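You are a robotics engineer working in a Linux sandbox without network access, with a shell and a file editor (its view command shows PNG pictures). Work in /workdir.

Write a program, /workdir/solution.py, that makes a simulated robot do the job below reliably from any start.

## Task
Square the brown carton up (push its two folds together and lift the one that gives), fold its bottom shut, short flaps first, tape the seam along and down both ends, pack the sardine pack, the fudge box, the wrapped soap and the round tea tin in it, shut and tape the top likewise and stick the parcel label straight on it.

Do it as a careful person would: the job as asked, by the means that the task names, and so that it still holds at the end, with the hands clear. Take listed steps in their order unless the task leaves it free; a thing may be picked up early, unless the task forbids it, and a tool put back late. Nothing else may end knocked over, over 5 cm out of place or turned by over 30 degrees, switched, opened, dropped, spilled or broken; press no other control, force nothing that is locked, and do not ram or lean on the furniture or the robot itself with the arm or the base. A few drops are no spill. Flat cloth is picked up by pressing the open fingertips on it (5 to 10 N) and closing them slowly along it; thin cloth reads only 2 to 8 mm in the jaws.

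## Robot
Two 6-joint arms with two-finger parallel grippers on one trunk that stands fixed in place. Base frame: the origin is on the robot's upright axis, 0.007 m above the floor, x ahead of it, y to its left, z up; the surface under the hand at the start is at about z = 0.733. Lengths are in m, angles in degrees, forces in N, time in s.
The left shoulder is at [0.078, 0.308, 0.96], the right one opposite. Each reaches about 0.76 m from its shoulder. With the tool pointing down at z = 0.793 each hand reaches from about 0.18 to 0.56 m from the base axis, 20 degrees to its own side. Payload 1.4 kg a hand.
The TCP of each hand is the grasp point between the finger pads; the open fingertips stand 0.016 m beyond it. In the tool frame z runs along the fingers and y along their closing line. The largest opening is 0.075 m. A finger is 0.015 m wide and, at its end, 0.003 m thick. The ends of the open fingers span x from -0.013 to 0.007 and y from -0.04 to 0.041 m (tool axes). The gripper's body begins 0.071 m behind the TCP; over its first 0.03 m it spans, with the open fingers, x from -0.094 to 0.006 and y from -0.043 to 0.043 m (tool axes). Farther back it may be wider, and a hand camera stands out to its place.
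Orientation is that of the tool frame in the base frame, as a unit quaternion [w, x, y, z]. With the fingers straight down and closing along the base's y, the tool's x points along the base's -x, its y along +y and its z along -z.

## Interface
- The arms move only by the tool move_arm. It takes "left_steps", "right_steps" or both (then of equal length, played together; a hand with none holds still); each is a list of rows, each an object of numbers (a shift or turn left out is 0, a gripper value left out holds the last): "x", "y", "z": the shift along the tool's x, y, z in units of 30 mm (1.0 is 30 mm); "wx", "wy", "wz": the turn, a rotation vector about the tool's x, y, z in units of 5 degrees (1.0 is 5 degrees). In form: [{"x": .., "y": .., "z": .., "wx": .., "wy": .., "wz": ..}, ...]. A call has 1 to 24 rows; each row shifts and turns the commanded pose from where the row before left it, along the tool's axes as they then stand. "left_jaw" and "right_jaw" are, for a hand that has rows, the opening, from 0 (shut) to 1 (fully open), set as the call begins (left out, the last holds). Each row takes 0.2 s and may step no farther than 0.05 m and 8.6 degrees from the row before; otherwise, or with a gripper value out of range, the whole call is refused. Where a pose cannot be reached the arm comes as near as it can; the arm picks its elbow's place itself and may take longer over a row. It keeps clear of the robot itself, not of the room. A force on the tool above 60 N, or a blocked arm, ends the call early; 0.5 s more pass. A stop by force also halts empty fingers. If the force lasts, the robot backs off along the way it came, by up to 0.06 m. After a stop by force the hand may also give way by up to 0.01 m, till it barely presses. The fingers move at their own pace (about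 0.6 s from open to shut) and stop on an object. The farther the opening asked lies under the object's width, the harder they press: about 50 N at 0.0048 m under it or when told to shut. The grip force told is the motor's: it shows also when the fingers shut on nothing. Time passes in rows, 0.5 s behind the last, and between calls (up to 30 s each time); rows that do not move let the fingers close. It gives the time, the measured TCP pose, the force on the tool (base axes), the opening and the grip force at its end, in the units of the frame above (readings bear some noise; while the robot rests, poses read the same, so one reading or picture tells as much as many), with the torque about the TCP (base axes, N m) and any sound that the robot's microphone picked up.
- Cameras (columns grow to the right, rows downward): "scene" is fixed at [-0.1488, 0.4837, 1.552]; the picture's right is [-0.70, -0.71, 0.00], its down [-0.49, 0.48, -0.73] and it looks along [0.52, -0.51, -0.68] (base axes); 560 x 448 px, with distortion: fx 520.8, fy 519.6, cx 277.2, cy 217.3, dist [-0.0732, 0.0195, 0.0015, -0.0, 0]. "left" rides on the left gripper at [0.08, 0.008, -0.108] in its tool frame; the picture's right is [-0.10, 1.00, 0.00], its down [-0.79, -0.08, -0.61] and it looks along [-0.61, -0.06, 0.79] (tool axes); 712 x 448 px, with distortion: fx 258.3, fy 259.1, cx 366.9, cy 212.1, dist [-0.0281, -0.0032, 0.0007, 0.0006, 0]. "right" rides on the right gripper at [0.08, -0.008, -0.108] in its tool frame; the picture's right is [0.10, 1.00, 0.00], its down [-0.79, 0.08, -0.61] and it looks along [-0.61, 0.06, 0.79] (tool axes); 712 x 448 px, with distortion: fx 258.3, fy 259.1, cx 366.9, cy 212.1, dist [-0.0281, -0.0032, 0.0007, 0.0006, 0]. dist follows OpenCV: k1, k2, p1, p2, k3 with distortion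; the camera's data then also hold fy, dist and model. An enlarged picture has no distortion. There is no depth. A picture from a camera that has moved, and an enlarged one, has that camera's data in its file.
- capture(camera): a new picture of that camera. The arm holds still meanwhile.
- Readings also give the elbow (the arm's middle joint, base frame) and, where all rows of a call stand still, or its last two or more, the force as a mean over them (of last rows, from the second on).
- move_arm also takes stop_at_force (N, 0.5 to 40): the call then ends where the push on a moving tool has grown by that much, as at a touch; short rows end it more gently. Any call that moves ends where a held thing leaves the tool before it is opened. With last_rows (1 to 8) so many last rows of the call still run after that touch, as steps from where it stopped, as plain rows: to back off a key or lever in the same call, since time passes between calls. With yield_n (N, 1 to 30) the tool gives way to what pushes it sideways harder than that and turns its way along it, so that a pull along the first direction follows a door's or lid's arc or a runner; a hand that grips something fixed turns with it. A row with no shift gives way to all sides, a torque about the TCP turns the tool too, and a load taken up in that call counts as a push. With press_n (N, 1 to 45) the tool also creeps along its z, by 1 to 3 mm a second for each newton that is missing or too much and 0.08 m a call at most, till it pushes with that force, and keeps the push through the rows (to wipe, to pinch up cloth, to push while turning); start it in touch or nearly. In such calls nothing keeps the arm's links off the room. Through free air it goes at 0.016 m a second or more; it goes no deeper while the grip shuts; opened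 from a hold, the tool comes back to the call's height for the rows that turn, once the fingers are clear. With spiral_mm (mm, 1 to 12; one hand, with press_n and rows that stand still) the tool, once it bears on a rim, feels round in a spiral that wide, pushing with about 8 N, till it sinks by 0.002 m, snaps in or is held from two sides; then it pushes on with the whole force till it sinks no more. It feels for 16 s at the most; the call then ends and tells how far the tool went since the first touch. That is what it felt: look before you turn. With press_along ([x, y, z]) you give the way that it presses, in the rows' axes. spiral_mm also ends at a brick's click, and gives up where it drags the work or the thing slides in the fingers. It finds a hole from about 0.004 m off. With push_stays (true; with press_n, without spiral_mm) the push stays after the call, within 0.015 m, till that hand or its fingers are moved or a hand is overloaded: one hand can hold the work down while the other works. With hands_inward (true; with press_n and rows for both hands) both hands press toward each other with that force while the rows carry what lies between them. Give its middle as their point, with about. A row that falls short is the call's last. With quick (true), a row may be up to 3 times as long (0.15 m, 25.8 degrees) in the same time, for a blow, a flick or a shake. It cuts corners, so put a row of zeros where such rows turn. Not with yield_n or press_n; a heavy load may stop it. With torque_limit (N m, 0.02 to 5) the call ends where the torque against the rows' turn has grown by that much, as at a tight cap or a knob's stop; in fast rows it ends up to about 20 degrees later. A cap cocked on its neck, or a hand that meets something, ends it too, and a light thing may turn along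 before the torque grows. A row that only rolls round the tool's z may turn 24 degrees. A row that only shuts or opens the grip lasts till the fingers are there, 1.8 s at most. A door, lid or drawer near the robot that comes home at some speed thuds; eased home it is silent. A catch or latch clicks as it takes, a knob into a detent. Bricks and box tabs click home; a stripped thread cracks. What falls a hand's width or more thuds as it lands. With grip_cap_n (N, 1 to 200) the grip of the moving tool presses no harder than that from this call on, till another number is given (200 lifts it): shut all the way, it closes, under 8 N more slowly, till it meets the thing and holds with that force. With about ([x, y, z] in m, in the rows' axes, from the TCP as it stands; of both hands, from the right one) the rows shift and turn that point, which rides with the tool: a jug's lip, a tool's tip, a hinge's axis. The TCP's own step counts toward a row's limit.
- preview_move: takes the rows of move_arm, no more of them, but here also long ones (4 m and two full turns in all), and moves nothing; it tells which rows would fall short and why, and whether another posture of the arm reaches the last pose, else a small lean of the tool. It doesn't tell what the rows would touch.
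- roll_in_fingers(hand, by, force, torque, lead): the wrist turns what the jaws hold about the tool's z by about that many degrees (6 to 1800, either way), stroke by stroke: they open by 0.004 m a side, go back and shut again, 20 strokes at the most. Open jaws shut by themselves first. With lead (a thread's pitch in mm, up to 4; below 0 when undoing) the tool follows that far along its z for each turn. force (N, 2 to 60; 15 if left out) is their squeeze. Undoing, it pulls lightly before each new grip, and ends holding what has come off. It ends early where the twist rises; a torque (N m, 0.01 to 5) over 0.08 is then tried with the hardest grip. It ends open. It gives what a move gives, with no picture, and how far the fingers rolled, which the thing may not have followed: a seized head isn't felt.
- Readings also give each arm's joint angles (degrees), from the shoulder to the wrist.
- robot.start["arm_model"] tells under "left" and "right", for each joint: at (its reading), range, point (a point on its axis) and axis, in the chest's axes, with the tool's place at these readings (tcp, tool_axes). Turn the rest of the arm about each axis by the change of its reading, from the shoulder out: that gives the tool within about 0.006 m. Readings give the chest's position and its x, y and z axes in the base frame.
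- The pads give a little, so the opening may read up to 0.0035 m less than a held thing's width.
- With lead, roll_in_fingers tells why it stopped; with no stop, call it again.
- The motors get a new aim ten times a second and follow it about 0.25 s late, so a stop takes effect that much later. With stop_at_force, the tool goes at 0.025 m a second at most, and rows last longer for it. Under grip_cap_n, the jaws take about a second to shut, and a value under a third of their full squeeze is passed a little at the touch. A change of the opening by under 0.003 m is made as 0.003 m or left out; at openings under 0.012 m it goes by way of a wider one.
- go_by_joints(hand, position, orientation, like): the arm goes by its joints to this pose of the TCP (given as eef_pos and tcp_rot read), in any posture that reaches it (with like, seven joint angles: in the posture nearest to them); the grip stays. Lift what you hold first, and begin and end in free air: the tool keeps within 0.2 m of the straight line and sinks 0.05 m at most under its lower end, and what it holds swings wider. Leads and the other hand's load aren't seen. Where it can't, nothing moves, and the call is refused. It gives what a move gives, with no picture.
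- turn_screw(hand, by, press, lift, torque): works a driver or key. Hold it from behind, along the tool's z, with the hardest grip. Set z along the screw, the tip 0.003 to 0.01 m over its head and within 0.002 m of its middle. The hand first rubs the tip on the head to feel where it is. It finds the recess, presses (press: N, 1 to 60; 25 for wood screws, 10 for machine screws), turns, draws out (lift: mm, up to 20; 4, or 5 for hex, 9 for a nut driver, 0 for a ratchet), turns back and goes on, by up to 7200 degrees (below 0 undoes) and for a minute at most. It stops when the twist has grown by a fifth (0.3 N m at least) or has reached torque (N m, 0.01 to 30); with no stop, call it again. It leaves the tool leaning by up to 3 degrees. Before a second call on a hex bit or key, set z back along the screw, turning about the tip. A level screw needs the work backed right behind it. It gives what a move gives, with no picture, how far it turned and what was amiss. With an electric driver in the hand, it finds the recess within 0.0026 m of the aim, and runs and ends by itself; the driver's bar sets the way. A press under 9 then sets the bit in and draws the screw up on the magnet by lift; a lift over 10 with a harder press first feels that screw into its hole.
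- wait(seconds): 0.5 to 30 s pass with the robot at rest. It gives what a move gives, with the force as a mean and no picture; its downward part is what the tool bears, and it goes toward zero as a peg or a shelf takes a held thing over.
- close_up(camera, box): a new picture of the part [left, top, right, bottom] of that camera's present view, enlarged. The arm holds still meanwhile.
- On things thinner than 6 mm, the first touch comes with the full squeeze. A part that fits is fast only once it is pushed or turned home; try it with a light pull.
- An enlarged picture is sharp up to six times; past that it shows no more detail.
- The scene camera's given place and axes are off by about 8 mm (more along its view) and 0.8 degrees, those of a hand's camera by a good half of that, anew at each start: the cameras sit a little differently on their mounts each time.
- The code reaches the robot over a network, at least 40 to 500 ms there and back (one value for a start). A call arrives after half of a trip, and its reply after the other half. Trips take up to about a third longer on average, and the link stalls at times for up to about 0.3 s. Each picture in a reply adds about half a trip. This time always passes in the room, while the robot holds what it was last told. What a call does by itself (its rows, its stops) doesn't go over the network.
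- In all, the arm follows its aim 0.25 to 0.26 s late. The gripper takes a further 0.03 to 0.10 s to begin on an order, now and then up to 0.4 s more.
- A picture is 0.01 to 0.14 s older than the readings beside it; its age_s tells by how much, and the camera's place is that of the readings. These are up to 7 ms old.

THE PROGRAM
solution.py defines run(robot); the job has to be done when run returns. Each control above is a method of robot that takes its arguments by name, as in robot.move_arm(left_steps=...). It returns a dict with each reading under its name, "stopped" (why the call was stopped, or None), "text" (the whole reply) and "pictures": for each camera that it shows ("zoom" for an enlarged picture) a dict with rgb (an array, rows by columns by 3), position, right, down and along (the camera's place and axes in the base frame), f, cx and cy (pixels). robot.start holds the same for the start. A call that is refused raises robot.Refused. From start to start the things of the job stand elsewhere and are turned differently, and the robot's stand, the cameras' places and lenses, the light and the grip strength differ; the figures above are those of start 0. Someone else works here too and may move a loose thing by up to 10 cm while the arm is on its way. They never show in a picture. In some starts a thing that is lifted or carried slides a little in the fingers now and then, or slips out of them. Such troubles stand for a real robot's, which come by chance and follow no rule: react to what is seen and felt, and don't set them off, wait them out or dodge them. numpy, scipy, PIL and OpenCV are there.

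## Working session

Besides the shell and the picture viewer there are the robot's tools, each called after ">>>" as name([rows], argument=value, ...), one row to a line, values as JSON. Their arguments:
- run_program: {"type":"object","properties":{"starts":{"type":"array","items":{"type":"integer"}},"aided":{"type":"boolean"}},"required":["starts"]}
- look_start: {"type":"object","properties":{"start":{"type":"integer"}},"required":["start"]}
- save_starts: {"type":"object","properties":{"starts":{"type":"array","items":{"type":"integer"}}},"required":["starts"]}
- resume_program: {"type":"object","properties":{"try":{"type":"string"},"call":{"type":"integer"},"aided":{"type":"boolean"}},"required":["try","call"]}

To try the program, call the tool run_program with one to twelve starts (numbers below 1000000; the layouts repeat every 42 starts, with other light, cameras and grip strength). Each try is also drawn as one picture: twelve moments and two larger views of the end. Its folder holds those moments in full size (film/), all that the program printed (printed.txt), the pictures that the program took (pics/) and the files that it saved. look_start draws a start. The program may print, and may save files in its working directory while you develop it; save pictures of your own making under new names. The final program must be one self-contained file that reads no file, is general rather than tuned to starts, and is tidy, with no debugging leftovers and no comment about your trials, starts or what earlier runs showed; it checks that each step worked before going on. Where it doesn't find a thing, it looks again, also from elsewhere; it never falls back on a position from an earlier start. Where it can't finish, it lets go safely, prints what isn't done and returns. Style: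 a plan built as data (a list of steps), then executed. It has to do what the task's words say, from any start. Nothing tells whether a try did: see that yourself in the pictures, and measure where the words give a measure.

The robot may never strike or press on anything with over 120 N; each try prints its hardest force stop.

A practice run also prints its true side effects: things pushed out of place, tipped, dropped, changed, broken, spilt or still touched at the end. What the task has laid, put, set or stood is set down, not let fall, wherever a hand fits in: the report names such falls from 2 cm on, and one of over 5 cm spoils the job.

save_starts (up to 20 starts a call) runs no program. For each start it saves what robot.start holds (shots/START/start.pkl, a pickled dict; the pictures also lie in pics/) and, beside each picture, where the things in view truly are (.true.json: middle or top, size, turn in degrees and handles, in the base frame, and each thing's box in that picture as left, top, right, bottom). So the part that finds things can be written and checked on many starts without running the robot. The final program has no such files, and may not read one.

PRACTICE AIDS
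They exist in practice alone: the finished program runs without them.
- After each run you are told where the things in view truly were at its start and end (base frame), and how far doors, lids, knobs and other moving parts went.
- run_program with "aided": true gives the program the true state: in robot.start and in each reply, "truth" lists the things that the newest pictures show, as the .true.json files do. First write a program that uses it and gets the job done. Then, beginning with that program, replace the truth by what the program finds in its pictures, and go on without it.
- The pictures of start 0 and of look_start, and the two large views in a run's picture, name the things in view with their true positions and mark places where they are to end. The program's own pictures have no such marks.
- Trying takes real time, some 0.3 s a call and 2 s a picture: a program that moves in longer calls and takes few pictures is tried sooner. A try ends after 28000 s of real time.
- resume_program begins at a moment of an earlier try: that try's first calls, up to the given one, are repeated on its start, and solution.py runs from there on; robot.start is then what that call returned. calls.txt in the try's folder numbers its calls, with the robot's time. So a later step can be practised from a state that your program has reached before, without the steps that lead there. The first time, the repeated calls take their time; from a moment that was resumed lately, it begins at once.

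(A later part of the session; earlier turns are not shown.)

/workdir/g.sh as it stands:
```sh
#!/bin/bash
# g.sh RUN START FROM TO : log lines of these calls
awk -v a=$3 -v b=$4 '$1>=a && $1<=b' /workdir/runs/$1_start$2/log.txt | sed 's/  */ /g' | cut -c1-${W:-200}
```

View /workdir/v/a.png

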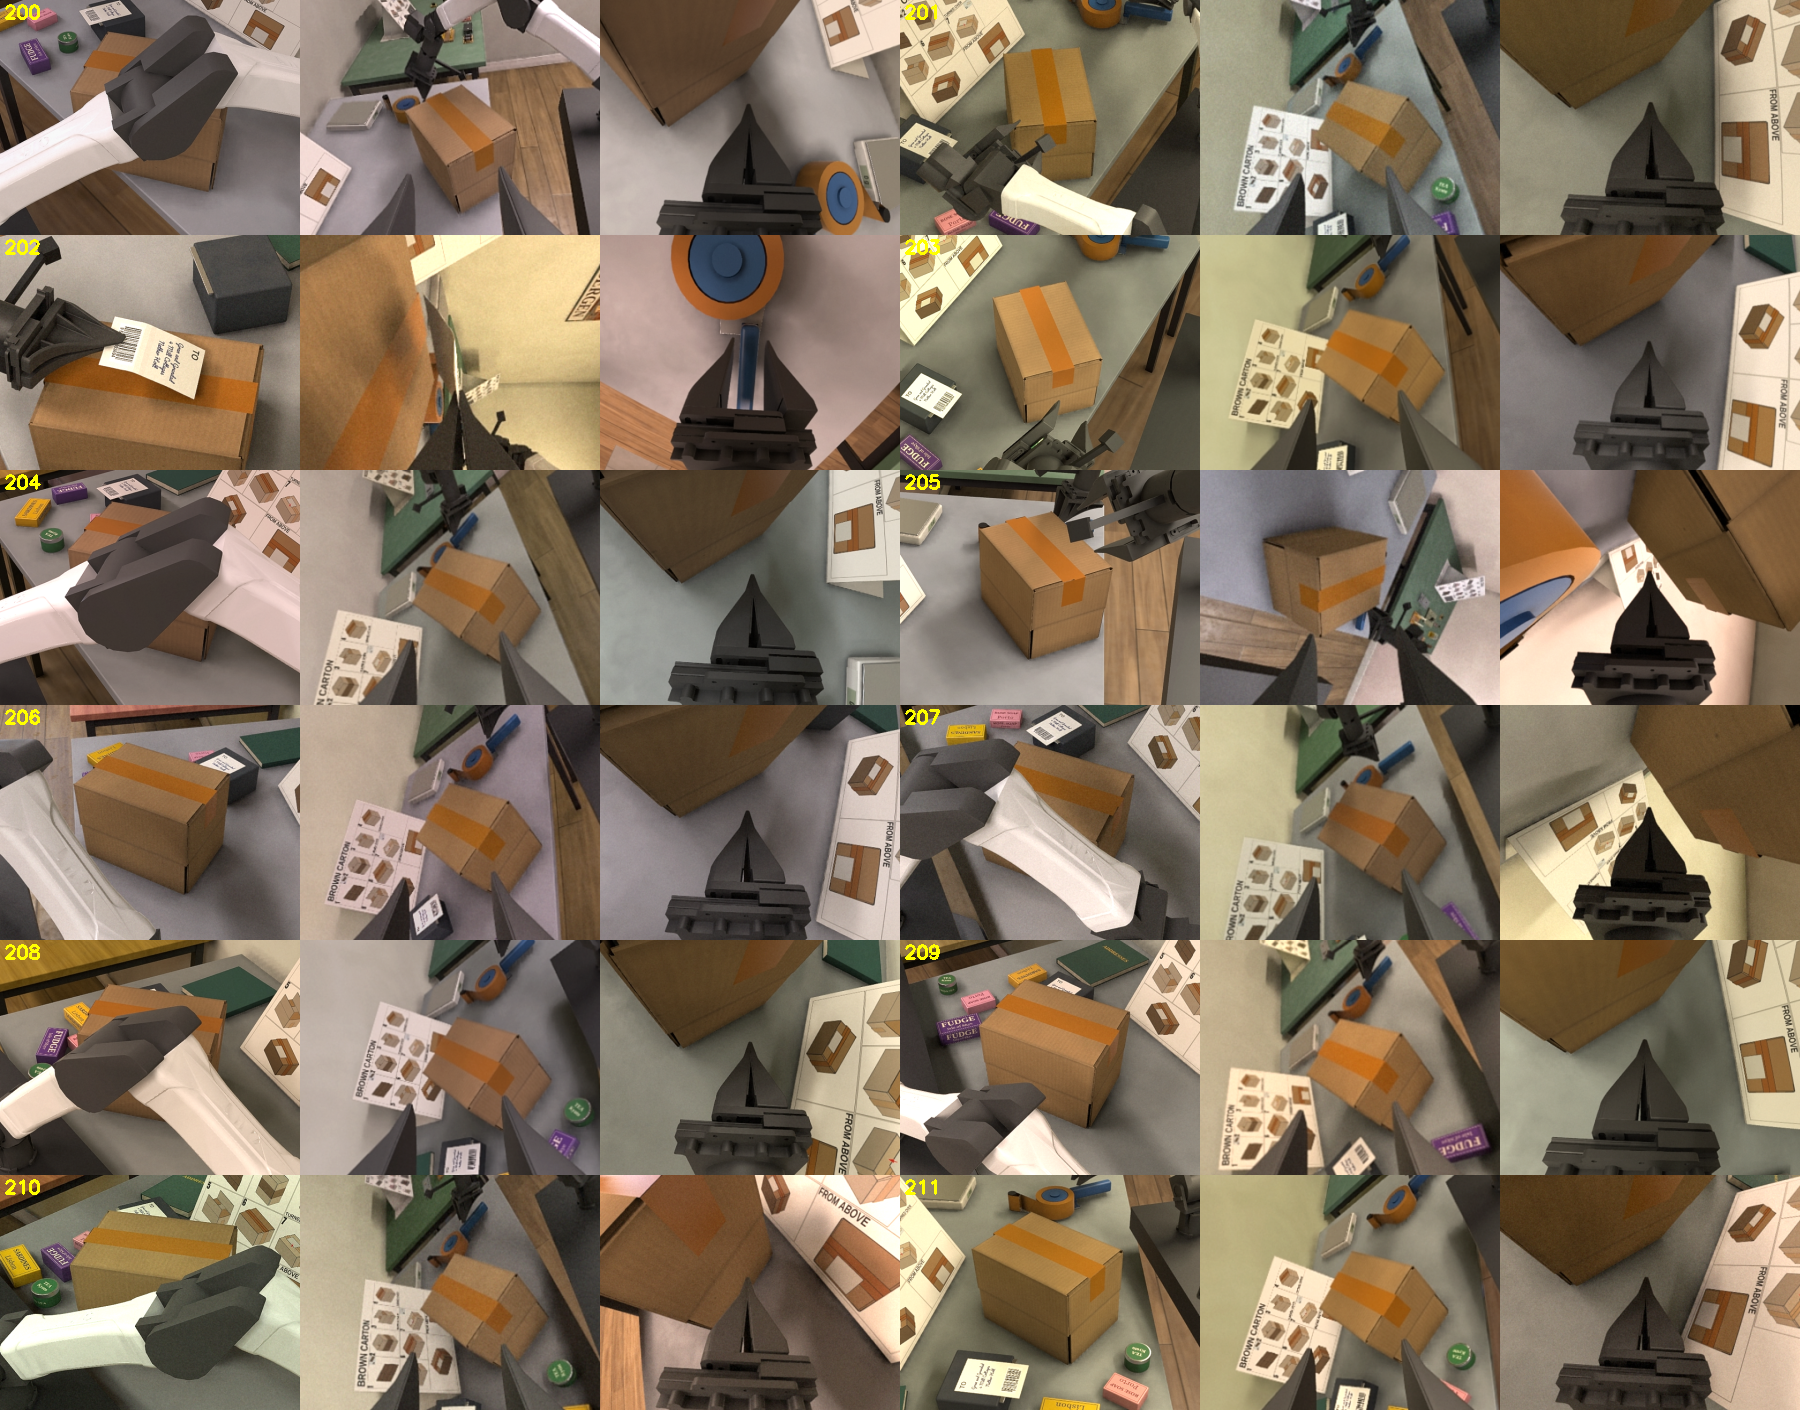

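```bash
cd /workdir; for n in 200 202 204 205 206 207 208 211; do rm -rf runs/132_start$n/pics; done; W=170 ./g.sh 131 150 40 260 | head -120
```

```text
46 trim [0 4 4 30 -34 -49 1 -0 2 -5 1 -1 2 1 -0 -2 -1 0 3 8 -2 -8 -13 -89 -4 2 2 -8 1 -1 -1 -0 0 4 -9 2 3 5 -25 11 -18 -3] table 737 chi [1 2 0 0 2 1 1 2 1 3 5 2 2 2 1 1 
46 seen feeder 0.78/0.78 796 [515 -227 75] -44 ERR [-2 0 1] -0.5 []
46 seen tape gun 0.49/0.49 820 [178 -806 28] -13
46 seen sardine pack 0.65/0.67 303 [378 83 14] 76 ERR [-0 2 2] 0.3 [-0.04]
46 seen fudge box 0.85/0.85 482 [250 -142 18] -21 ERR [-1 1 3] -0.7 [-0.03]
46 seen wrapped soap 0.67/0.67 406 [442 -118 13] 152 ERR [-2 1 2] -0 [-0.03]
46 seen tea tin 0.62/0.70 452 [346 -191 21] 4 ERR [-2 0 1] -0 [-0.09]
46 STEP 1 calibrate | sim 75 wall 173 cpu 28
49 clear fold 2.54 1.96
49 STEP 2 clear_fold | sim 75 wall 189 cpu 30
52 pick fudge box ((r 0.9))
56 seen fudge box 0.91/0.91 77 [249 -140 18] -20 ERR [-2 3 3] 0.2 [-0.03]
60 gripped fudge box 45 45 8.7
61 lifted 45 8.6
64 held fudge box 0.95 49 [2 -0 1] [0 2 -0] (ERR [-1 4 2])
64 put fudge box ((r 0.3)) [325 0 753]
69 down 16 [1 1 -1] [0 0 -0]
70 down 0 [1 1 0] [0 -0 -2]
75 seen fudge box 0.90/0.90 61 [324 -0 18] 1 ERR [-2 4 3] 0.1 [-0.03]
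77 pick wrapped soap ((r 0.4))
82 seen wrapped soap 0.81/0.81 118 [443 -117 13] 152 ERR [-1 2 2] 0.4 [-0.03]
86 gripped wrapped soap 49 48 11.7
87 lifted 49 11.5
90 held wrapped soap 0.728 98 [3 -1 -0] [0 1 0] (ERR [1 4 3])
90 put wrapped soap ((r 0)) [450 -75 750]
94 down 16 [2 1 4] [-0 -0 0]
95 down 0 [3 0 2] [1 -0 -3]
100 seen wrapped soap 0.80/0.80 107 [450 -78 13] 135 ERR [0 3 1] -0.3 [-0.03]
102 pick tea tin ((r 0.2))
108 seen tea tin 0.52/0.70 81 [347 -188 21] 5 ERR [-1 3 2] -0 [-0.07]
112 gripped tea tin 53 50 16.3
113 lifted 53 15.8
116 held tea tin 0.807 49 [3 1 -1] [0 1 -0] (ERR [1 1 3])
116 put tea tin ((r 0)) [450 25 756]
121 down 16 [1 1 5] [-0 -0 1]
122 down 0 [2 1 -4] [1 1 -5]
127 seen tea tin 0.57/0.72 66 [450 27 23] -5 ERR [-1 4 4] -0 [-0.06]
129 opening spot [0.34 -0.46 60] True
132 seen carton 0.81/0.81 346 [290 -376 89] yaw 55 roll 90 pitch 0 c 2 top [-0 0 2 1] bot [-0 -1 1 -0] ERR [-3 -0 2] -0.3 [0 -0 0 2 1 -0 -1 1 -0]
132 opening cost 8.15
132 nudge [16.7] -9.26 right 0.626 [315 -386] 77.1
137 table felt (([5 2 3] [0 -0 -2]))
139 push 1 [-3 -4 1] [-2 -1 2]
140 push 1 [1 7 1] [-2 -0 3]
141 push 1 [-1 3 1] [-1 -0 2]
142 push 1 [-1 3 1] [-1 -0 2]
143 push 0 [-1 2 2] [-1 -0 2]
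144 push 1 [-1 1 1] [-1 -0 2]
150 seen carton 0.80/0.80 413 [309 -373 90] yaw 80 roll 89 pitch 0 c 1 top [0 0 7 0] bot [-1 -2 1 -1] ERR [-4 1 3] -0.3 [-1 0 0 7 0 -1 -2 1 -1]
150 opening cost 12.1
150 nudge [5.87] -0.989 right 0.0626 [328 -420] 66.8
155 table felt (([6 -2 3] [0 -0 -2]))
157 push -1 [-1 1 0] [-0 0 0]
158 push -1 [1 -2 1] [-0 -0 1]
159 push -2 [1 0 1] [-0 0 1]
160 push -2 [0 1 1] [-0 0 1]
161 push -2 [2 -1 1] [0 -0 0]
162 push -2 [2 -4 1] [0 -1 -0]
167 seen carton 0.80/0.80 357 [322 -418 89] yaw 66 roll 90 pitch 0 c 1 top [1 0 7 -0] bot [-1 -1 2 -1] ERR [-3 -1 2] -0.1 [-1 1 0 7 -0 -1 -2 2 -1]
167 opening cost 10.9
167 nudge [3.69] -0.816 right 0.407 [344 -422] 70.1
172 table felt (([3 2 4] [-0 -0 -1]))
174 push 1 [-0 -3 0] [-0 -0 0]
175 push 0 [-1 4 1] [-0 -0 0]
176 push -0 [-1 3 1] [-1 -0 2]
177 push 0 [0 2 1] [-0 -0 1]
178 push 1 [-1 -0 0] [-1 -1 1]
179 push 0 [-1 1 1] [-0 -1 1]
185 seen carton 0.79/0.79 368 [344 -417 89] yaw 71 roll 90 pitch 0 c 1 top [1 0 6 -0] bot [-1 -1 4 -1] ERR [-3 0 2] 0 [-1 1 0 6 -0 -1 -1 4 -1]
185 opening cost 13.5
185 nudge [0.674] 2.21 right 0.954 [351 -437] 63.6
190 table felt (([8 -0 2] [1 0 -4]))
192 push 5 [-2 1 -2] [-0 0 0]
194 push 3 [-2 -0 0] [-1 0 2]
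195 push 5 [-2 4 -2] [-0 1 0]
196 push 5 [-2 0 -1] [-0 0 0]
197 push 4 [-2 -1 -1] [-0 -0 1]
198 push 4 [-2 0 -1] [-0 0 1]
203 seen carton 0.81/0.81 386 [348 -436 90] yaw 64 roll 90 pitch 0 c 2 top [1 1 7 0] bot [-1 -1 5 -2] ERR [-3 -1 2] -0.2 [-0 0 1 7 0 -1 -2 5 -2]
203 opening cost 9.28
203 nudge [0.512] 2.11 right 0.273 [350 -407] 68.1
207 table felt (([3 -4 1] [0 -1 -4]))
209 push 4 [-1 0 -1] [-0 -0 -0]
210 push 3 [1 7 -0] [0 0 0]
211 push 3 [1 5 -0] [0 0 0]
212 push 3 [0 4 -0] [0 0 -0]
213 push 3 [1 5 -0] [0 0 -0]
214 push 3 [1 6 0] [0 0 -0]
219 seen carton 0.80/0.80 421 [347 -411 90] yaw 67 roll 90 pitch 0 c 2 top [0 0 7 0] bot [-1 -0 5 -1] ERR [-3 0 2] 0.1 [-0 0 0 7 0 -1 -1 5 -1]
219 opening cost 9.84
219 nudge [0.444] 2.32 right 0.595 [352 -436] 60.9
223 table felt (([12 -0 5] [1 -0 -4]))
225 push -0 [-0 0 -0] [-0 0 0]
226 push -0 [-1 -1 0] [-0 -0 1]
227 push -1 [3 -8 1] [4 -3 -6]
229 push -1 [6 -16 1] [7 -6 -10]
234 seen carton 0.80/0.80 386 [347 -417 89] yaw 66 roll 90 pitch 0 c 2 top [0 0 7 1] bot [-1 -1 5 -2] ERR [-3 -2 2] -0.1 [-0 0 0 7 1 -1 -1 5 -2]
234 opening cost 9.38
234 nudge [0.464] 2.51 right 0.24 [346 -401] 73.4
234 STEP 3 lay_handy | sim 479 wall 772 cpu 221
240 seen carton 0.79/0.79 385 [347 -418 89] yaw 66 roll 90 pitch 0 c 2 top [0 0 7 1] bot [-1 -0 5 -1] ERR [-3 -2 1] -0.1 [-0 -0 0 7 1 -1 -1 5 -1]
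240 folds ((l 2.1) (right 9.44 margin 4 lack [0 1.3 1.2 0 0 0 0 0 0 0 0] q [-81 50 -12 57 35 -68]))
240 FAILED open_up the right hand lacks reach or room (open_up:385 break_open:239 come_to:182)
243 at failure TRUE [350 -416 87] yaw 66 roll 90 pitch 0 c 2 top [0 0 -0 0] bot [0 0 -0 0]
254 seen carton 0.82/0.82 470 [347 -416 91] yaw 66 roll 90 pitch 0 c 1 top [0 0 7 -0] bot [-1 -1 5 -2] ERR [-4 -0 4] -0.2 [-1 0 0 7 -0 -1 -1 5 -2]
257 clear fold 9.14 2.71
257 pick tape gun ((r 0))
```

```bash
cd /workdir; sed -n 1,300p p/former.py
```

```text
from mover import *

# ---------------------------------------------------------------- forming the carton

# The corners of the shut fingers' tip, and the ways in which the fingers' edges run from them.
TIP_CORNERS, FINGER_EDGES = grid((0.0075, -0.0075), (-0.003, 0.003), [0]), grid((0, -1), (-0.29, 0.29), [-1])
PINCH, LOOSE, ASTRIDE, CARTON_WEIGHT = 0.05, 0.018, 0.046, 1.4

# Where a leaning hand's body would come down on the edge of the flap between its fingers.
HEEL = np.array([-0.094, 0, -0.071])

# The corner's angle in the flat carton, when the newly opened one is let go, and from where it springs back to square.
FLAT, SPRUNG, OVERBENT = 2, 60, 135.5

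# Where both arms reach all round the flat carton, and how far from there they still do: x, y and the heading of its length.
OPENING_SPOT, OPENING_SLACK = np.array([0.43, -0.24, 80]), np.array([0.07, 0.12, 16])

# The flat carton's half sizes, and its middle in its level frame.
SLAB, SLAB_MIDDLE = np.array([0.206, 0.1355, 0.004]), pose(-0.085 * X)

# The same for the standing carton, whose best heading depends on the work.
WORK_SPOT, SQUARING, FOLDING, TAPING = np.array([0.41, -0.2]), 112, 116, 128


def sheared(carton, corner, share=0.5):
    """The carton with another corner angle; it stays in place this share of the way from its front wall to its back wall."""
    other = bent(carton, {"corner": corner})
    shift = carton_plates(carton)["back"].pose[:3, 3] - carton_plates(other)["back"].pose[:3, 3]
    return other._replace(pose=pose(share * shift) @ other.pose)


def tipped(carton):
    """The lying carton, with its bottom end raised."""
    edge = apply(carton.pose, [0, -(WIDTH + CARD) / 2, HEIGHT / 2 + FLAP])
    return carton._replace(pose=pose(edge, rot(carton.pose[:3, 0], 25)) @ pose(-edge) @ carton.pose)


def astride(corner):
    """The opening of jaws astride a fold with this angle."""
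    return ASTRIDE * np.interp(corner, (55, 90, 105), (0.62, 1, 1.2))


def overhung(slabs):
    """What it costs that the flat carton, with its middle at these poses, would catch under the robot's trunk as it opens."""
    rim = grid(np.linspace(-1, 1, 21), (-1, 1), [0], [0]) * [*SLAB, 0]
    near = distance(carry(slabs, rim) * [1, 1, 0] + TRUNK[0].pose[:3, 3], TRUNK[0]).min(-1)
    return np.maximum(0, 0.03 - near) / 0.008


def slant(turns, outward):
    """By how many degrees the shut fingers' foremost edge leans outward from upright."""
    edges = turns @ FINGER_EDGES.T
    return np.degrees(np.arctan2(outward @ edges, Z @ edges)).min(-1)


def tip_on(point, turns, *normals):
    """Tool poses whose shut fingertips touch, at the point, the faces with these normals."""
    return tip_at(point + sum((np.abs(n @ turns) @ [0.008, 0.003, 0])[..., None] * n for n in normals), turns)


class Former(Mover):
    """Opens the flat carton, stands it up and squares it."""

    def fold_push(self, side, carton, angles, other=None, but=()):
        """The way of a hand's shut tips at its fold, from above the table through these corner angles.

        Only a push on the very crease opens the carton, so the tips are so turned that, stood on the table, their foremost corner is level with it."""
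        G = ground(carton.pose, self.table)
        out = SIGN[side] * G[:3, 0]
        creases = [[-0.12, 0, CARD] - rot(Y, a) @ X * (0.17 if a < 80 else 0.145) if side == "right" else [0.12, 0, CARD] for a in (FLAT, *angles)]
        skew, tilt, roll = grid(range(-70, 71, 10), range(20, 57, 4), range(0, 360, 15)).T
        turns = rot(Z, heading(-out) + skew) @ rot(Y, 180 - tilt) @ rot(Z, roll)
        ends = TIP_CORNERS @ np.swapaxes(turns, 1, 2)
        behind, heights = (v - v.min(1, keepdims=True) for v in (ends @ out, ends[..., 2]))
        miss = np.where(behind < 0.001, np.abs(heights - creases[0][2]), 0).max(1)
        prefer = (miss / 0.001) ** 2 + (skew / 60) ** 2 + ((tilt - 38) / 20) ** 2 + np.maximum(0, 1 - slant(turns, out) / 8) ** 2
        n, along = grid(np.flatnonzero(prefer < 2.5), (0, -0.018, 0.018, -0.033, 0.033)).T
        turns, ends, behind, prefer = (v[n.astype(int)] for v in (turns, ends, behind, prefer))
        poses = [tip_at(apply(G, crease + along[:, None] * Y) - ends[np.arange(len(n)), behind.argmin(1)], turns) for crease in creases[1:]]
        poses = [pose(0.02 * out + 0.04 * Z) @ poses[0], pose(0.008 * out) @ poses[0]] + poses
        stages = [Stage(P, 0, self.solids("carton", *but), moved(pose(-0.012 * out), shape("carton", bent(carton, {"corner": a}))), other=other)
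                  for P, a in zip(poses, [angles[0], angles[0], *angles])]
        Q = self.arms[side].inverse(poses[2])[0]
        stages.append(Stage(pose(0.02 * Z) @ self.arms[side].forward(Q + self.give(side, Q, -30 * out)), 0, ()))
        return self.choose(side, stages, prefer + (along / 0.04) ** 2)

    def fold_pushes(self, carton, angles, but=()):
        left = self.fold_push("left", carton, angles, None, but)
        return [left, self.fold_push("right", carton, angles, self.arms["left"].inverse(left.poses[2])[0], but)]

    def straddle(self, carton, angles, other=None, but=()):
        """The way of the right hand onto the raised fold and through these corner angles, with a fingertip on each wall beside it."""
        G, stages = ground(carton.pose, self.table), []
        apart = ANY_TURN[:, :, 1] * np.sign(ANY_TURN[:, 2, 1:2])
        inward, up = (ASTRIDE * apart @ G[:3, ::2]).T
        upper = np.outer(inward, X) + 0.008 * np.abs(ANY_TURN[:, :, 0] @ G[:3, :3]) * [-1, 0, 1]
        for a in angles:
            plates = carton_plates(bent(carton, {"corner": a}))
            top = apply(inv(G), corners([plates["back"]]))
            poses = tip_at(apply(G, [top[:, 0].min(), 0, top[:, 2].max()] + upper) - astride(a) / 2 * apart, ANY_TURN)
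            stages.append(Stage(poses, astride(a), self.solids("carton", *but), moved(G @ pose([0.008, 0, -0.004]) @ inv(G), plates.values()), other=other))
        stages.insert(0, stages[0]._replace(poses=pose(0.025 * Z - 0.035 * G[:3, 0]) @ stages[0].poses, opening=ASTRIDE))
        return self.choose("right", stages, (np.maximum(0, 0.032 - upper[:, 0]) / 0.008) ** 2 + (np.maximum(0, 0.028 - up) / 0.008) ** 2)

    def feel_table(self, choices):
        """Ease the tips onto the table under their second poses. Gives their poses, raised or lowered so that those just touch it."""
        goals = {c.side: tip_on(np.r_[apply(c.poses[1], TIP)[:2], self.table], c.poses[1][:3, :3], Z) for c in choices}
        self.creep({side: pose(0.012 * Z) @ goal for side, goal in goals.items()}, tries=1, speed=0.07)
        self.move(goals, GENTLY, push={side: -4 * Z for side in goals})
        log("   table felt", [(mm(self.lag(side)), self.effort(side).round()) for side in goals])  #D
        if min(self.lag(side)[2] for side in goals) < -0.009:
            raise Failed("a fingertip met something above the table")
        return {c.side: pose((self.point(c.side)[2] + 0.001 - apply(c.poses[1], TIP)[2]) * Z) @ c.poses for c in choices}

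    def opening_cost(self, carton):
        """How hard the flat carton is to open and take where it lies, were the goods out of the way."""
        left, right = self.fold_pushes(carton, (FLAT, 25, 60, 88), GOODS)
        holding = self.straddle(carton, (25, 60, 100), but=GOODS)
        standing = self.stand_plan(bent(carton, {"corner": 94}), self.arms["right"].inverse(holding.poses[-1])[0], but=GOODS, most=10)[1]
        return max(overhung(ground(carton.pose, 0) @ SLAB_MIDDLE), *(choice.cost for choice in (left, right, holding, standing)))

    def opening_spot(self, carton):
        """Where to open the flat carton: about the usual spot, unless other things leave no room there."""
        spots = OPENING_SPOT + grid(np.arange(-0.15, 0.1, 0.01), np.arange(-0.28, 0.15, 0.02), range(-32, 25, 4))
        places, unusual = pose(spots * [1, 1, 0] + self.table * Z, rot(Z, spots[:, 2])), np.linalg.norm((spots - OPENING_SPOT) / OPENING_SLACK, axis=1)
        cramped = self.crowding(places, [Solid(pose(0.01 * Z), SLAB)], self.solids("carton", *GOODS), 0.008, 0.06) + overhung(places)
        if cramped[unusual < 1.3].min() < 2:
            return OPENING_SPOT
        within = inv(ground(carton.pose, self.table) @ SLAB_MIDDLE) @ carton.pose
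        return cheapest_of(0.5 * cramped + unusual, lambda n: (self.opening_cost(carton._replace(pose=places[n] @ within)), spots[n]), 50)[1]

    def nudge_plan(self, carton, spot, trouble, blocked):
        """The push on an edge that brings the flat carton nearest to a spot where it is easily opened, if any does; but not along the blocked ways."""
        G = ground(carton.pose, self.table) @ SLAB_MIDDLE
        edge, along, aside, length = grid((0, 90, 180, 270), np.linspace(-0.88, 0.88, 7), (-11, 0, 11), (0.03, 0.06, 0.095)).T
        normals = rot(Z, edge) @ X
        points, ways = (normals + along[:, None] * np.cross(Z, normals)) * SLAB * [1, 1, 0], -rot(Z, edge + aside) @ X
        lever = np.cross(points, ways)[:, 2]
        twist = np.c_[ways, np.outer(lever / 0.12 ** 2, Z)] * (length / (1 + (lever / 0.12) ** 2))[:, None]
        places = [G @ nudge(share * twist) for share in (0, 0.25, 0.5, 0.75, 1)]
        fixed, hands = self.solids("carton", *GOODS), [Solid(pose([0.245 * s, 0, 0.045]), (0.03, 0.02, 0.02)) for s in (1, -1)]

        def badness(P):
            yaw = np.degrees(np.arctan2(P[:, 1, 0], P[:, 0, 0]))
            return (((np.c_[P[:, :2, 3], yaw] - spot) / OPENING_SLACK) ** 2).sum(1) + self.crowding(P, hands, fixed, 0.03, 9) / 5 + overhung(P)

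        def squeeze(P):
            return self.crowding(P, [Solid(pose(0.01 * Z), SLAB)], self.solids("carton"), 0.015, 0.06)

        loss = badness(places[-1]) - badness(G[None]) + np.maximum(0, np.max([squeeze(P) for P in places[2::2]], 0) - 0.7 * squeeze(G[None])) + 3 * length
        loss += sum(99 * (ways @ G[:3, :3].T @ way > 0.7) for way in blocked)

        def plan(n):
            out, choices = G[:3, :3] @ normals[n], []
            poses = [tip_on(apply(P[n], points[n] + 0.002 * Z), ANY_TURN, out, Z) for P in places]
            poses = [pose(0.014 * out + 0.045 * Z) @ poses[0], pose(0.012 * out) @ poses[0]] + poses
            for side in SIDES:
                J = self.arms[side].jacobian(self.arms[side].inverse(poses[4])[0], TIP)
                sinking = (J[:, 2] * (-out @ J) / STIFFNESS).sum(1) / (J[:, 2] ** 2 / STIFFNESS).sum(1)
                prefer = np.maximum(0, sinking) ** 2 + np.minimum(0, slant(ANY_TURN, out) / 25) ** 2 + 2 + 2 * ANY_TURN[:, 2, 2]
                choices.append(self.choose(side, [Stage(P, 0, self.solids("carton")) for P in poses], prefer))
            choice = cheapest(choices)
            after = carton._replace(pose=places[-1][n] @ inv(G) @ carton.pose)
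            return (choice.cost + min(self.opening_cost(after), 6)) / 3 if choice.cost < FAIR else 99, (choice, out, after)

        cost, made = cheapest_of(loss, plan, 60)
        log("   nudge", badness(G[None]), cost, made[0].side, made[0].cost, mm(made[2].pose[:2, 3]), heading(made[2].pose[:3, 0]))  #D
        return made if cost < min(trouble, 6) / 3 + 0.5 * (trouble > FAIR) else None

    def lay_handy(self, attempt):
        """Push the flat carton by its edges to where both hands can get at it, and move the goods that are in the way."""
        if not lying(self.carton):
            return
        standing = resting(bent(self.carton, {"corner": 90})._replace(pose=self.carton.pose @ turn(X, 90)), self.table)
        places, cost = self.work_spots([standing], but=GOODS)
        work = Solid(places[cost.argmin()] @ standing.pose, (LENGTH / 2 + 0.065, WIDTH / 2 + 0.04, 0.3))
        unhandy = angle(self.carton, "corner") < 14 and self.opening_cost(self.carton) > 2.5
        blocked, spot = [], self.opening_spot(self.carton) if unhandy else OPENING_SPOT
        wanted = Solid(pose(spot * [1, 1, 0] + self.table * Z, rot(Z, spot[2])), SLAB + [0, 0.02, 0.3])
        self.make_room(work, Solid(ground(self.carton.pose, self.table) @ SLAB_MIDDLE, (0.3, 0.1, 0.3)), *[wanted] * int(unhandy))
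        log("   opening spot", spot, unhandy)  #D
        for pushes in range(9 * unhandy):
            trouble = self.opening_cost(self.watch())
            log("   opening cost", trouble)  #D
            plan = pushes < 8 and trouble > 1.7 + 0.15 * pushes and self.nudge_plan(self.carton, spot, trouble, blocked)
            if not plan:
                break
            choice, out, after = plan
            self.make_way(choice)
            self.come_to([choice])
            way = pose(0.001 * Z) @ self.feel_table([choice])[choice.side]
            self.move({choice.side: pose(0.008 * Z) @ way[1]}, 0.05)
            for goal in way[1:]:
                self.creep({choice.side: goal}, 0.002, 2, 5, {choice.side: [out, np.cross(Z, out)]}, speed=0.05)
                log("     push", mm(self.point(choice.side)[2] - self.table), mm(self.lag(choice.side)), self.effort(choice.side).round())  #D
                if np.linalg.norm(self.effort(choice.side)) > 9 or np.linalg.norm(self.lag(choice.side)) > 0.023:
                    blocked.append(-out)
                    break
            else:
                blocked = []
            self.move({choice.side: pose(0.01 * out + 0.05 * Z) @ self.hand(choice.side)})
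            self.things["carton"] = after
            self.step_back(choice.side)
        G, hand = ground(self.carton.pose, self.table), np.vstack(hand_parts(0))
        low = carry(inv(G) @ self.fold_push("left", self.carton, (FLAT, 88), but=GOODS).poses[1], hand)
        low = low[low[:, 2] - hand[:, 3] < 0.06]
        if self.fold_push("left", self.carton, (FLAT, 88)).cost > 2:
            self.make_room(Solid(G @ pose((low.min(0) + low.max(0)) / 2), np.ptp(low, axis=0) / 2 + [0.04, 0.04, 0.3]), work)

    def push_folds(self, goals, span, force, corner, speed=0.07, rest=0, **options):
        """Move the hands on, while the right one pushes along its wall and the left one holds against that."""
        along = force * (math.cos(math.radians(corner)) * span - math.sin(math.radians(corner)) * Z)
        self.move(goals, speed, rest, push={"left": -max(along @ span, 0) * span - min(2, 0.4 * force) * Z, "right": along}, **options)
        self.things["carton"] = bent(self.carton, {"corner": corner})

    def leave_fold(self, span):
        """Draw the left tip out from under its fold."""
        self.move({"left": pose([0.012 * span + 0.001 * Z, 0.028 * span + 0.006 * Z, 0.028 * span + 0.05 * Z]) @ self.hand("left")}, 0.05)

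    def seat_tips(self, choices):
        """Stand the right tip on the table, and push the carton up to it with the left one. Gives the hands' ways from there, and the way between them."""
        ways = self.feel_table(choices)
        span = unit((self.point("left") - self.point("right")) * [1, 1, 0])
        ways["right"] = pose((self.point("right") - apply(ways["right"][2], TIP)) * [1, 1, 0]) @ ways["right"]
        self.move({"right": ways["right"][2]}, GENTLY, 2, push={"right": -3 * Z})
        stop = ((apply(ways["right"][2], TIP) - apply(choices[1].poses[2], TIP)) @ span - 0.006) * span
        self.move({"left": pose(0.012 * Z) @ ways["left"][1]}, 0.06)
        self.creep({"left": pose(0.0015 * Z) @ ways["left"][1]}, 0.0015, speed=0.04)
        self.creep({"left": pose(stop + 0.001 * Z) @ ways["left"][2]}, 0.002, 3, 3, {"left": np.cross(Z, span)}, speed=GENTLY)
        ways["left"] = pose((self.point("left") - apply(ways["left"][2], TIP)) * [1, 1, 0]) @ ways["left"]
        self.move({"left": ways["left"][2]}, GENTLY, 2, push={"left": -3 * Z - 2 * span})
        return ways, span

    def break_open(self, carton, attempt):
        """Push the carton's folds together, lift the right one till the creases yield, and let it sink back as far as it will."""
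        angles = (FLAT, 12, 25, 40, 60, 75, 88, 100)
        choices = self.fold_pushes(carton, angles)
        log("   folds", why(*choices))  #D
        self.come_to(choices, most=2 * FAIR)
        self.check_still(carton, 0.006)
        ways, span = self.seat_tips(choices)

        def goals(n):
            return {side: way[n] for side, way in ways.items()}

        most = 17 + 3 * (attempt % 4)
        forces = np.interp(angles, (FLAT, 12, 25, 40, 75, 90), (0.7 * most, most, 0.5 * most + 8, 0.5 * most + 3.5, 5, 1.5))
        self.push_folds(goals(2), span, 0.3 * most, 20, GENTLY, 3)
        for n, force in enumerate(forces, 2):
            corner = angles[n - 2]
            self.push_folds(goals(n), span, force, max(0.82 * corner, corner - 5), 0.07 if n > 2 else GENTLY, 3 * (n == 2))
            apart = np.linalg.norm(self.point("left") - self.point("right")) + 0.0007 * np.linalg.norm(self.effort("right")) - 0.008
            peek("truth", (n, force, mm(apart), [(mm(apply(inv(ground(carton.pose, self.table)), self.point(k))), self.effort(k).round()) for k in SIDES]))  #D
            if apart > 0.406 if corner > 35 else apart < abs(0.24 + 0.17 * np.exp(1j * math.radians(corner))) - 0.014:
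                break
        else:
            self.wait(8)
        self.push_folds(goals(n), span, 1.5, corner, rest=2)
        away = pose([0.03 * Z - 0.02 * span, 0.09 * Z - 0.03 * span]) @ ways["right"][2]
        self.move({"right": np.r_[pose(-0.02 * Z) @ ways["right"][n:3:-1], away]}, 0.07)
        self.leave_fold(span)
        self.step_back("right")
        if angle(self.watch(*[bent(carton, {"corner": a}) for a in (25, 42, 4)]), "corner") < 14:
            raise Failed("the carton did not open")

    def raise_walls(self, carton):
        """Lift the fold that has given till the walls stand upright, if the hands can get at it. The right hand stays on it, and holds the carton down."""
        corner = angle(carton, "corner")
        angles = [corner] + [a for a in (40, 58, 75, 90) if a > corner + 5] + [103, 95]
        left = self.fold_push("left", carton, (corner, 95))
        right = self.straddle(carton, angles, self.arms["left"].inverse(left.poses[2])[0])
        log("   astride", why(left, right))  #D
        if max(left.cost, right.cost) > 2 * FAIR:
            return False
        self.come_to([left, right], (0, ASTRIDE))
        self.check_still(carton, 0.008)
        span, anchor = ground(carton.pose, 0)[:3, 0], pose(0.001 * Z) @ self.feel_table([left])["left"][2]
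        self.creep({"left": anchor, "right": right.poses[1]}, 0.004, 2, 3, {"left": [X, Y]}, speed=0.04)
        for corner, goal in zip(angles, right.poses[1:]):
            self.push_folds({"left": anchor, "right": goal}, span, 2.5 + 1.5 * (corner == 95), min(corner, 85), jaws={"right": astride(corner)})
            self.shoot("scene") if corner > 70 else None  #D
            peek("truth", (corner, [(mm(self.lag(k)), self.effort(k).round()) for k in SIDES])) if corner > 70 else None  #D
            if corner > 100:
                self.wait(5)
        self.push_folds({"left": anchor, "right": goal}, span, np.clip(8.5 + self.effort("right")[2], 4, 8), 85, rest=2)
        peek("truth", ("held", [(mm(self.lag(k)), self.effort(k).round()) for k in SIDES]))  #D
        self.leave_fold(span)
        self.step_back("left")
        if not 70 < angle(self.watch(*[bent(self.carton, {"corner": a}) for a in (94, 60, 30)], free=["left"]), "corner") < 115:
            raise Failed("the walls did not stay upright")
        return True

    def pinch_for(self, side, hinge, cartons, others=(), alone=False, slip_out=False):
        """The best way for a hand to pinch a flap and take the carton through these states.

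        Alone, it must hold the carton over its middle, or that swings down. It may leave by slipping out backwards, with the jaws just loose."""
        lean, flip, off, skew = grid(range(-70, 71, 10), (0, 180), np.linspace(-1, 1, 7), (0, -12, -24) if alone else [0]).T
        plates = [carton_plates(carton) for carton in cartons]
        flaps = [P.pop(hinge) for P in plates]
        at, turns = np.outer(off * (flaps[0].half[0] - (0.02 if slip_out else 0.035)), X) + (FLAP / 2 - 0.018) * Z, rot(Y, 180 + lean) @ rot(Z, flip)
```

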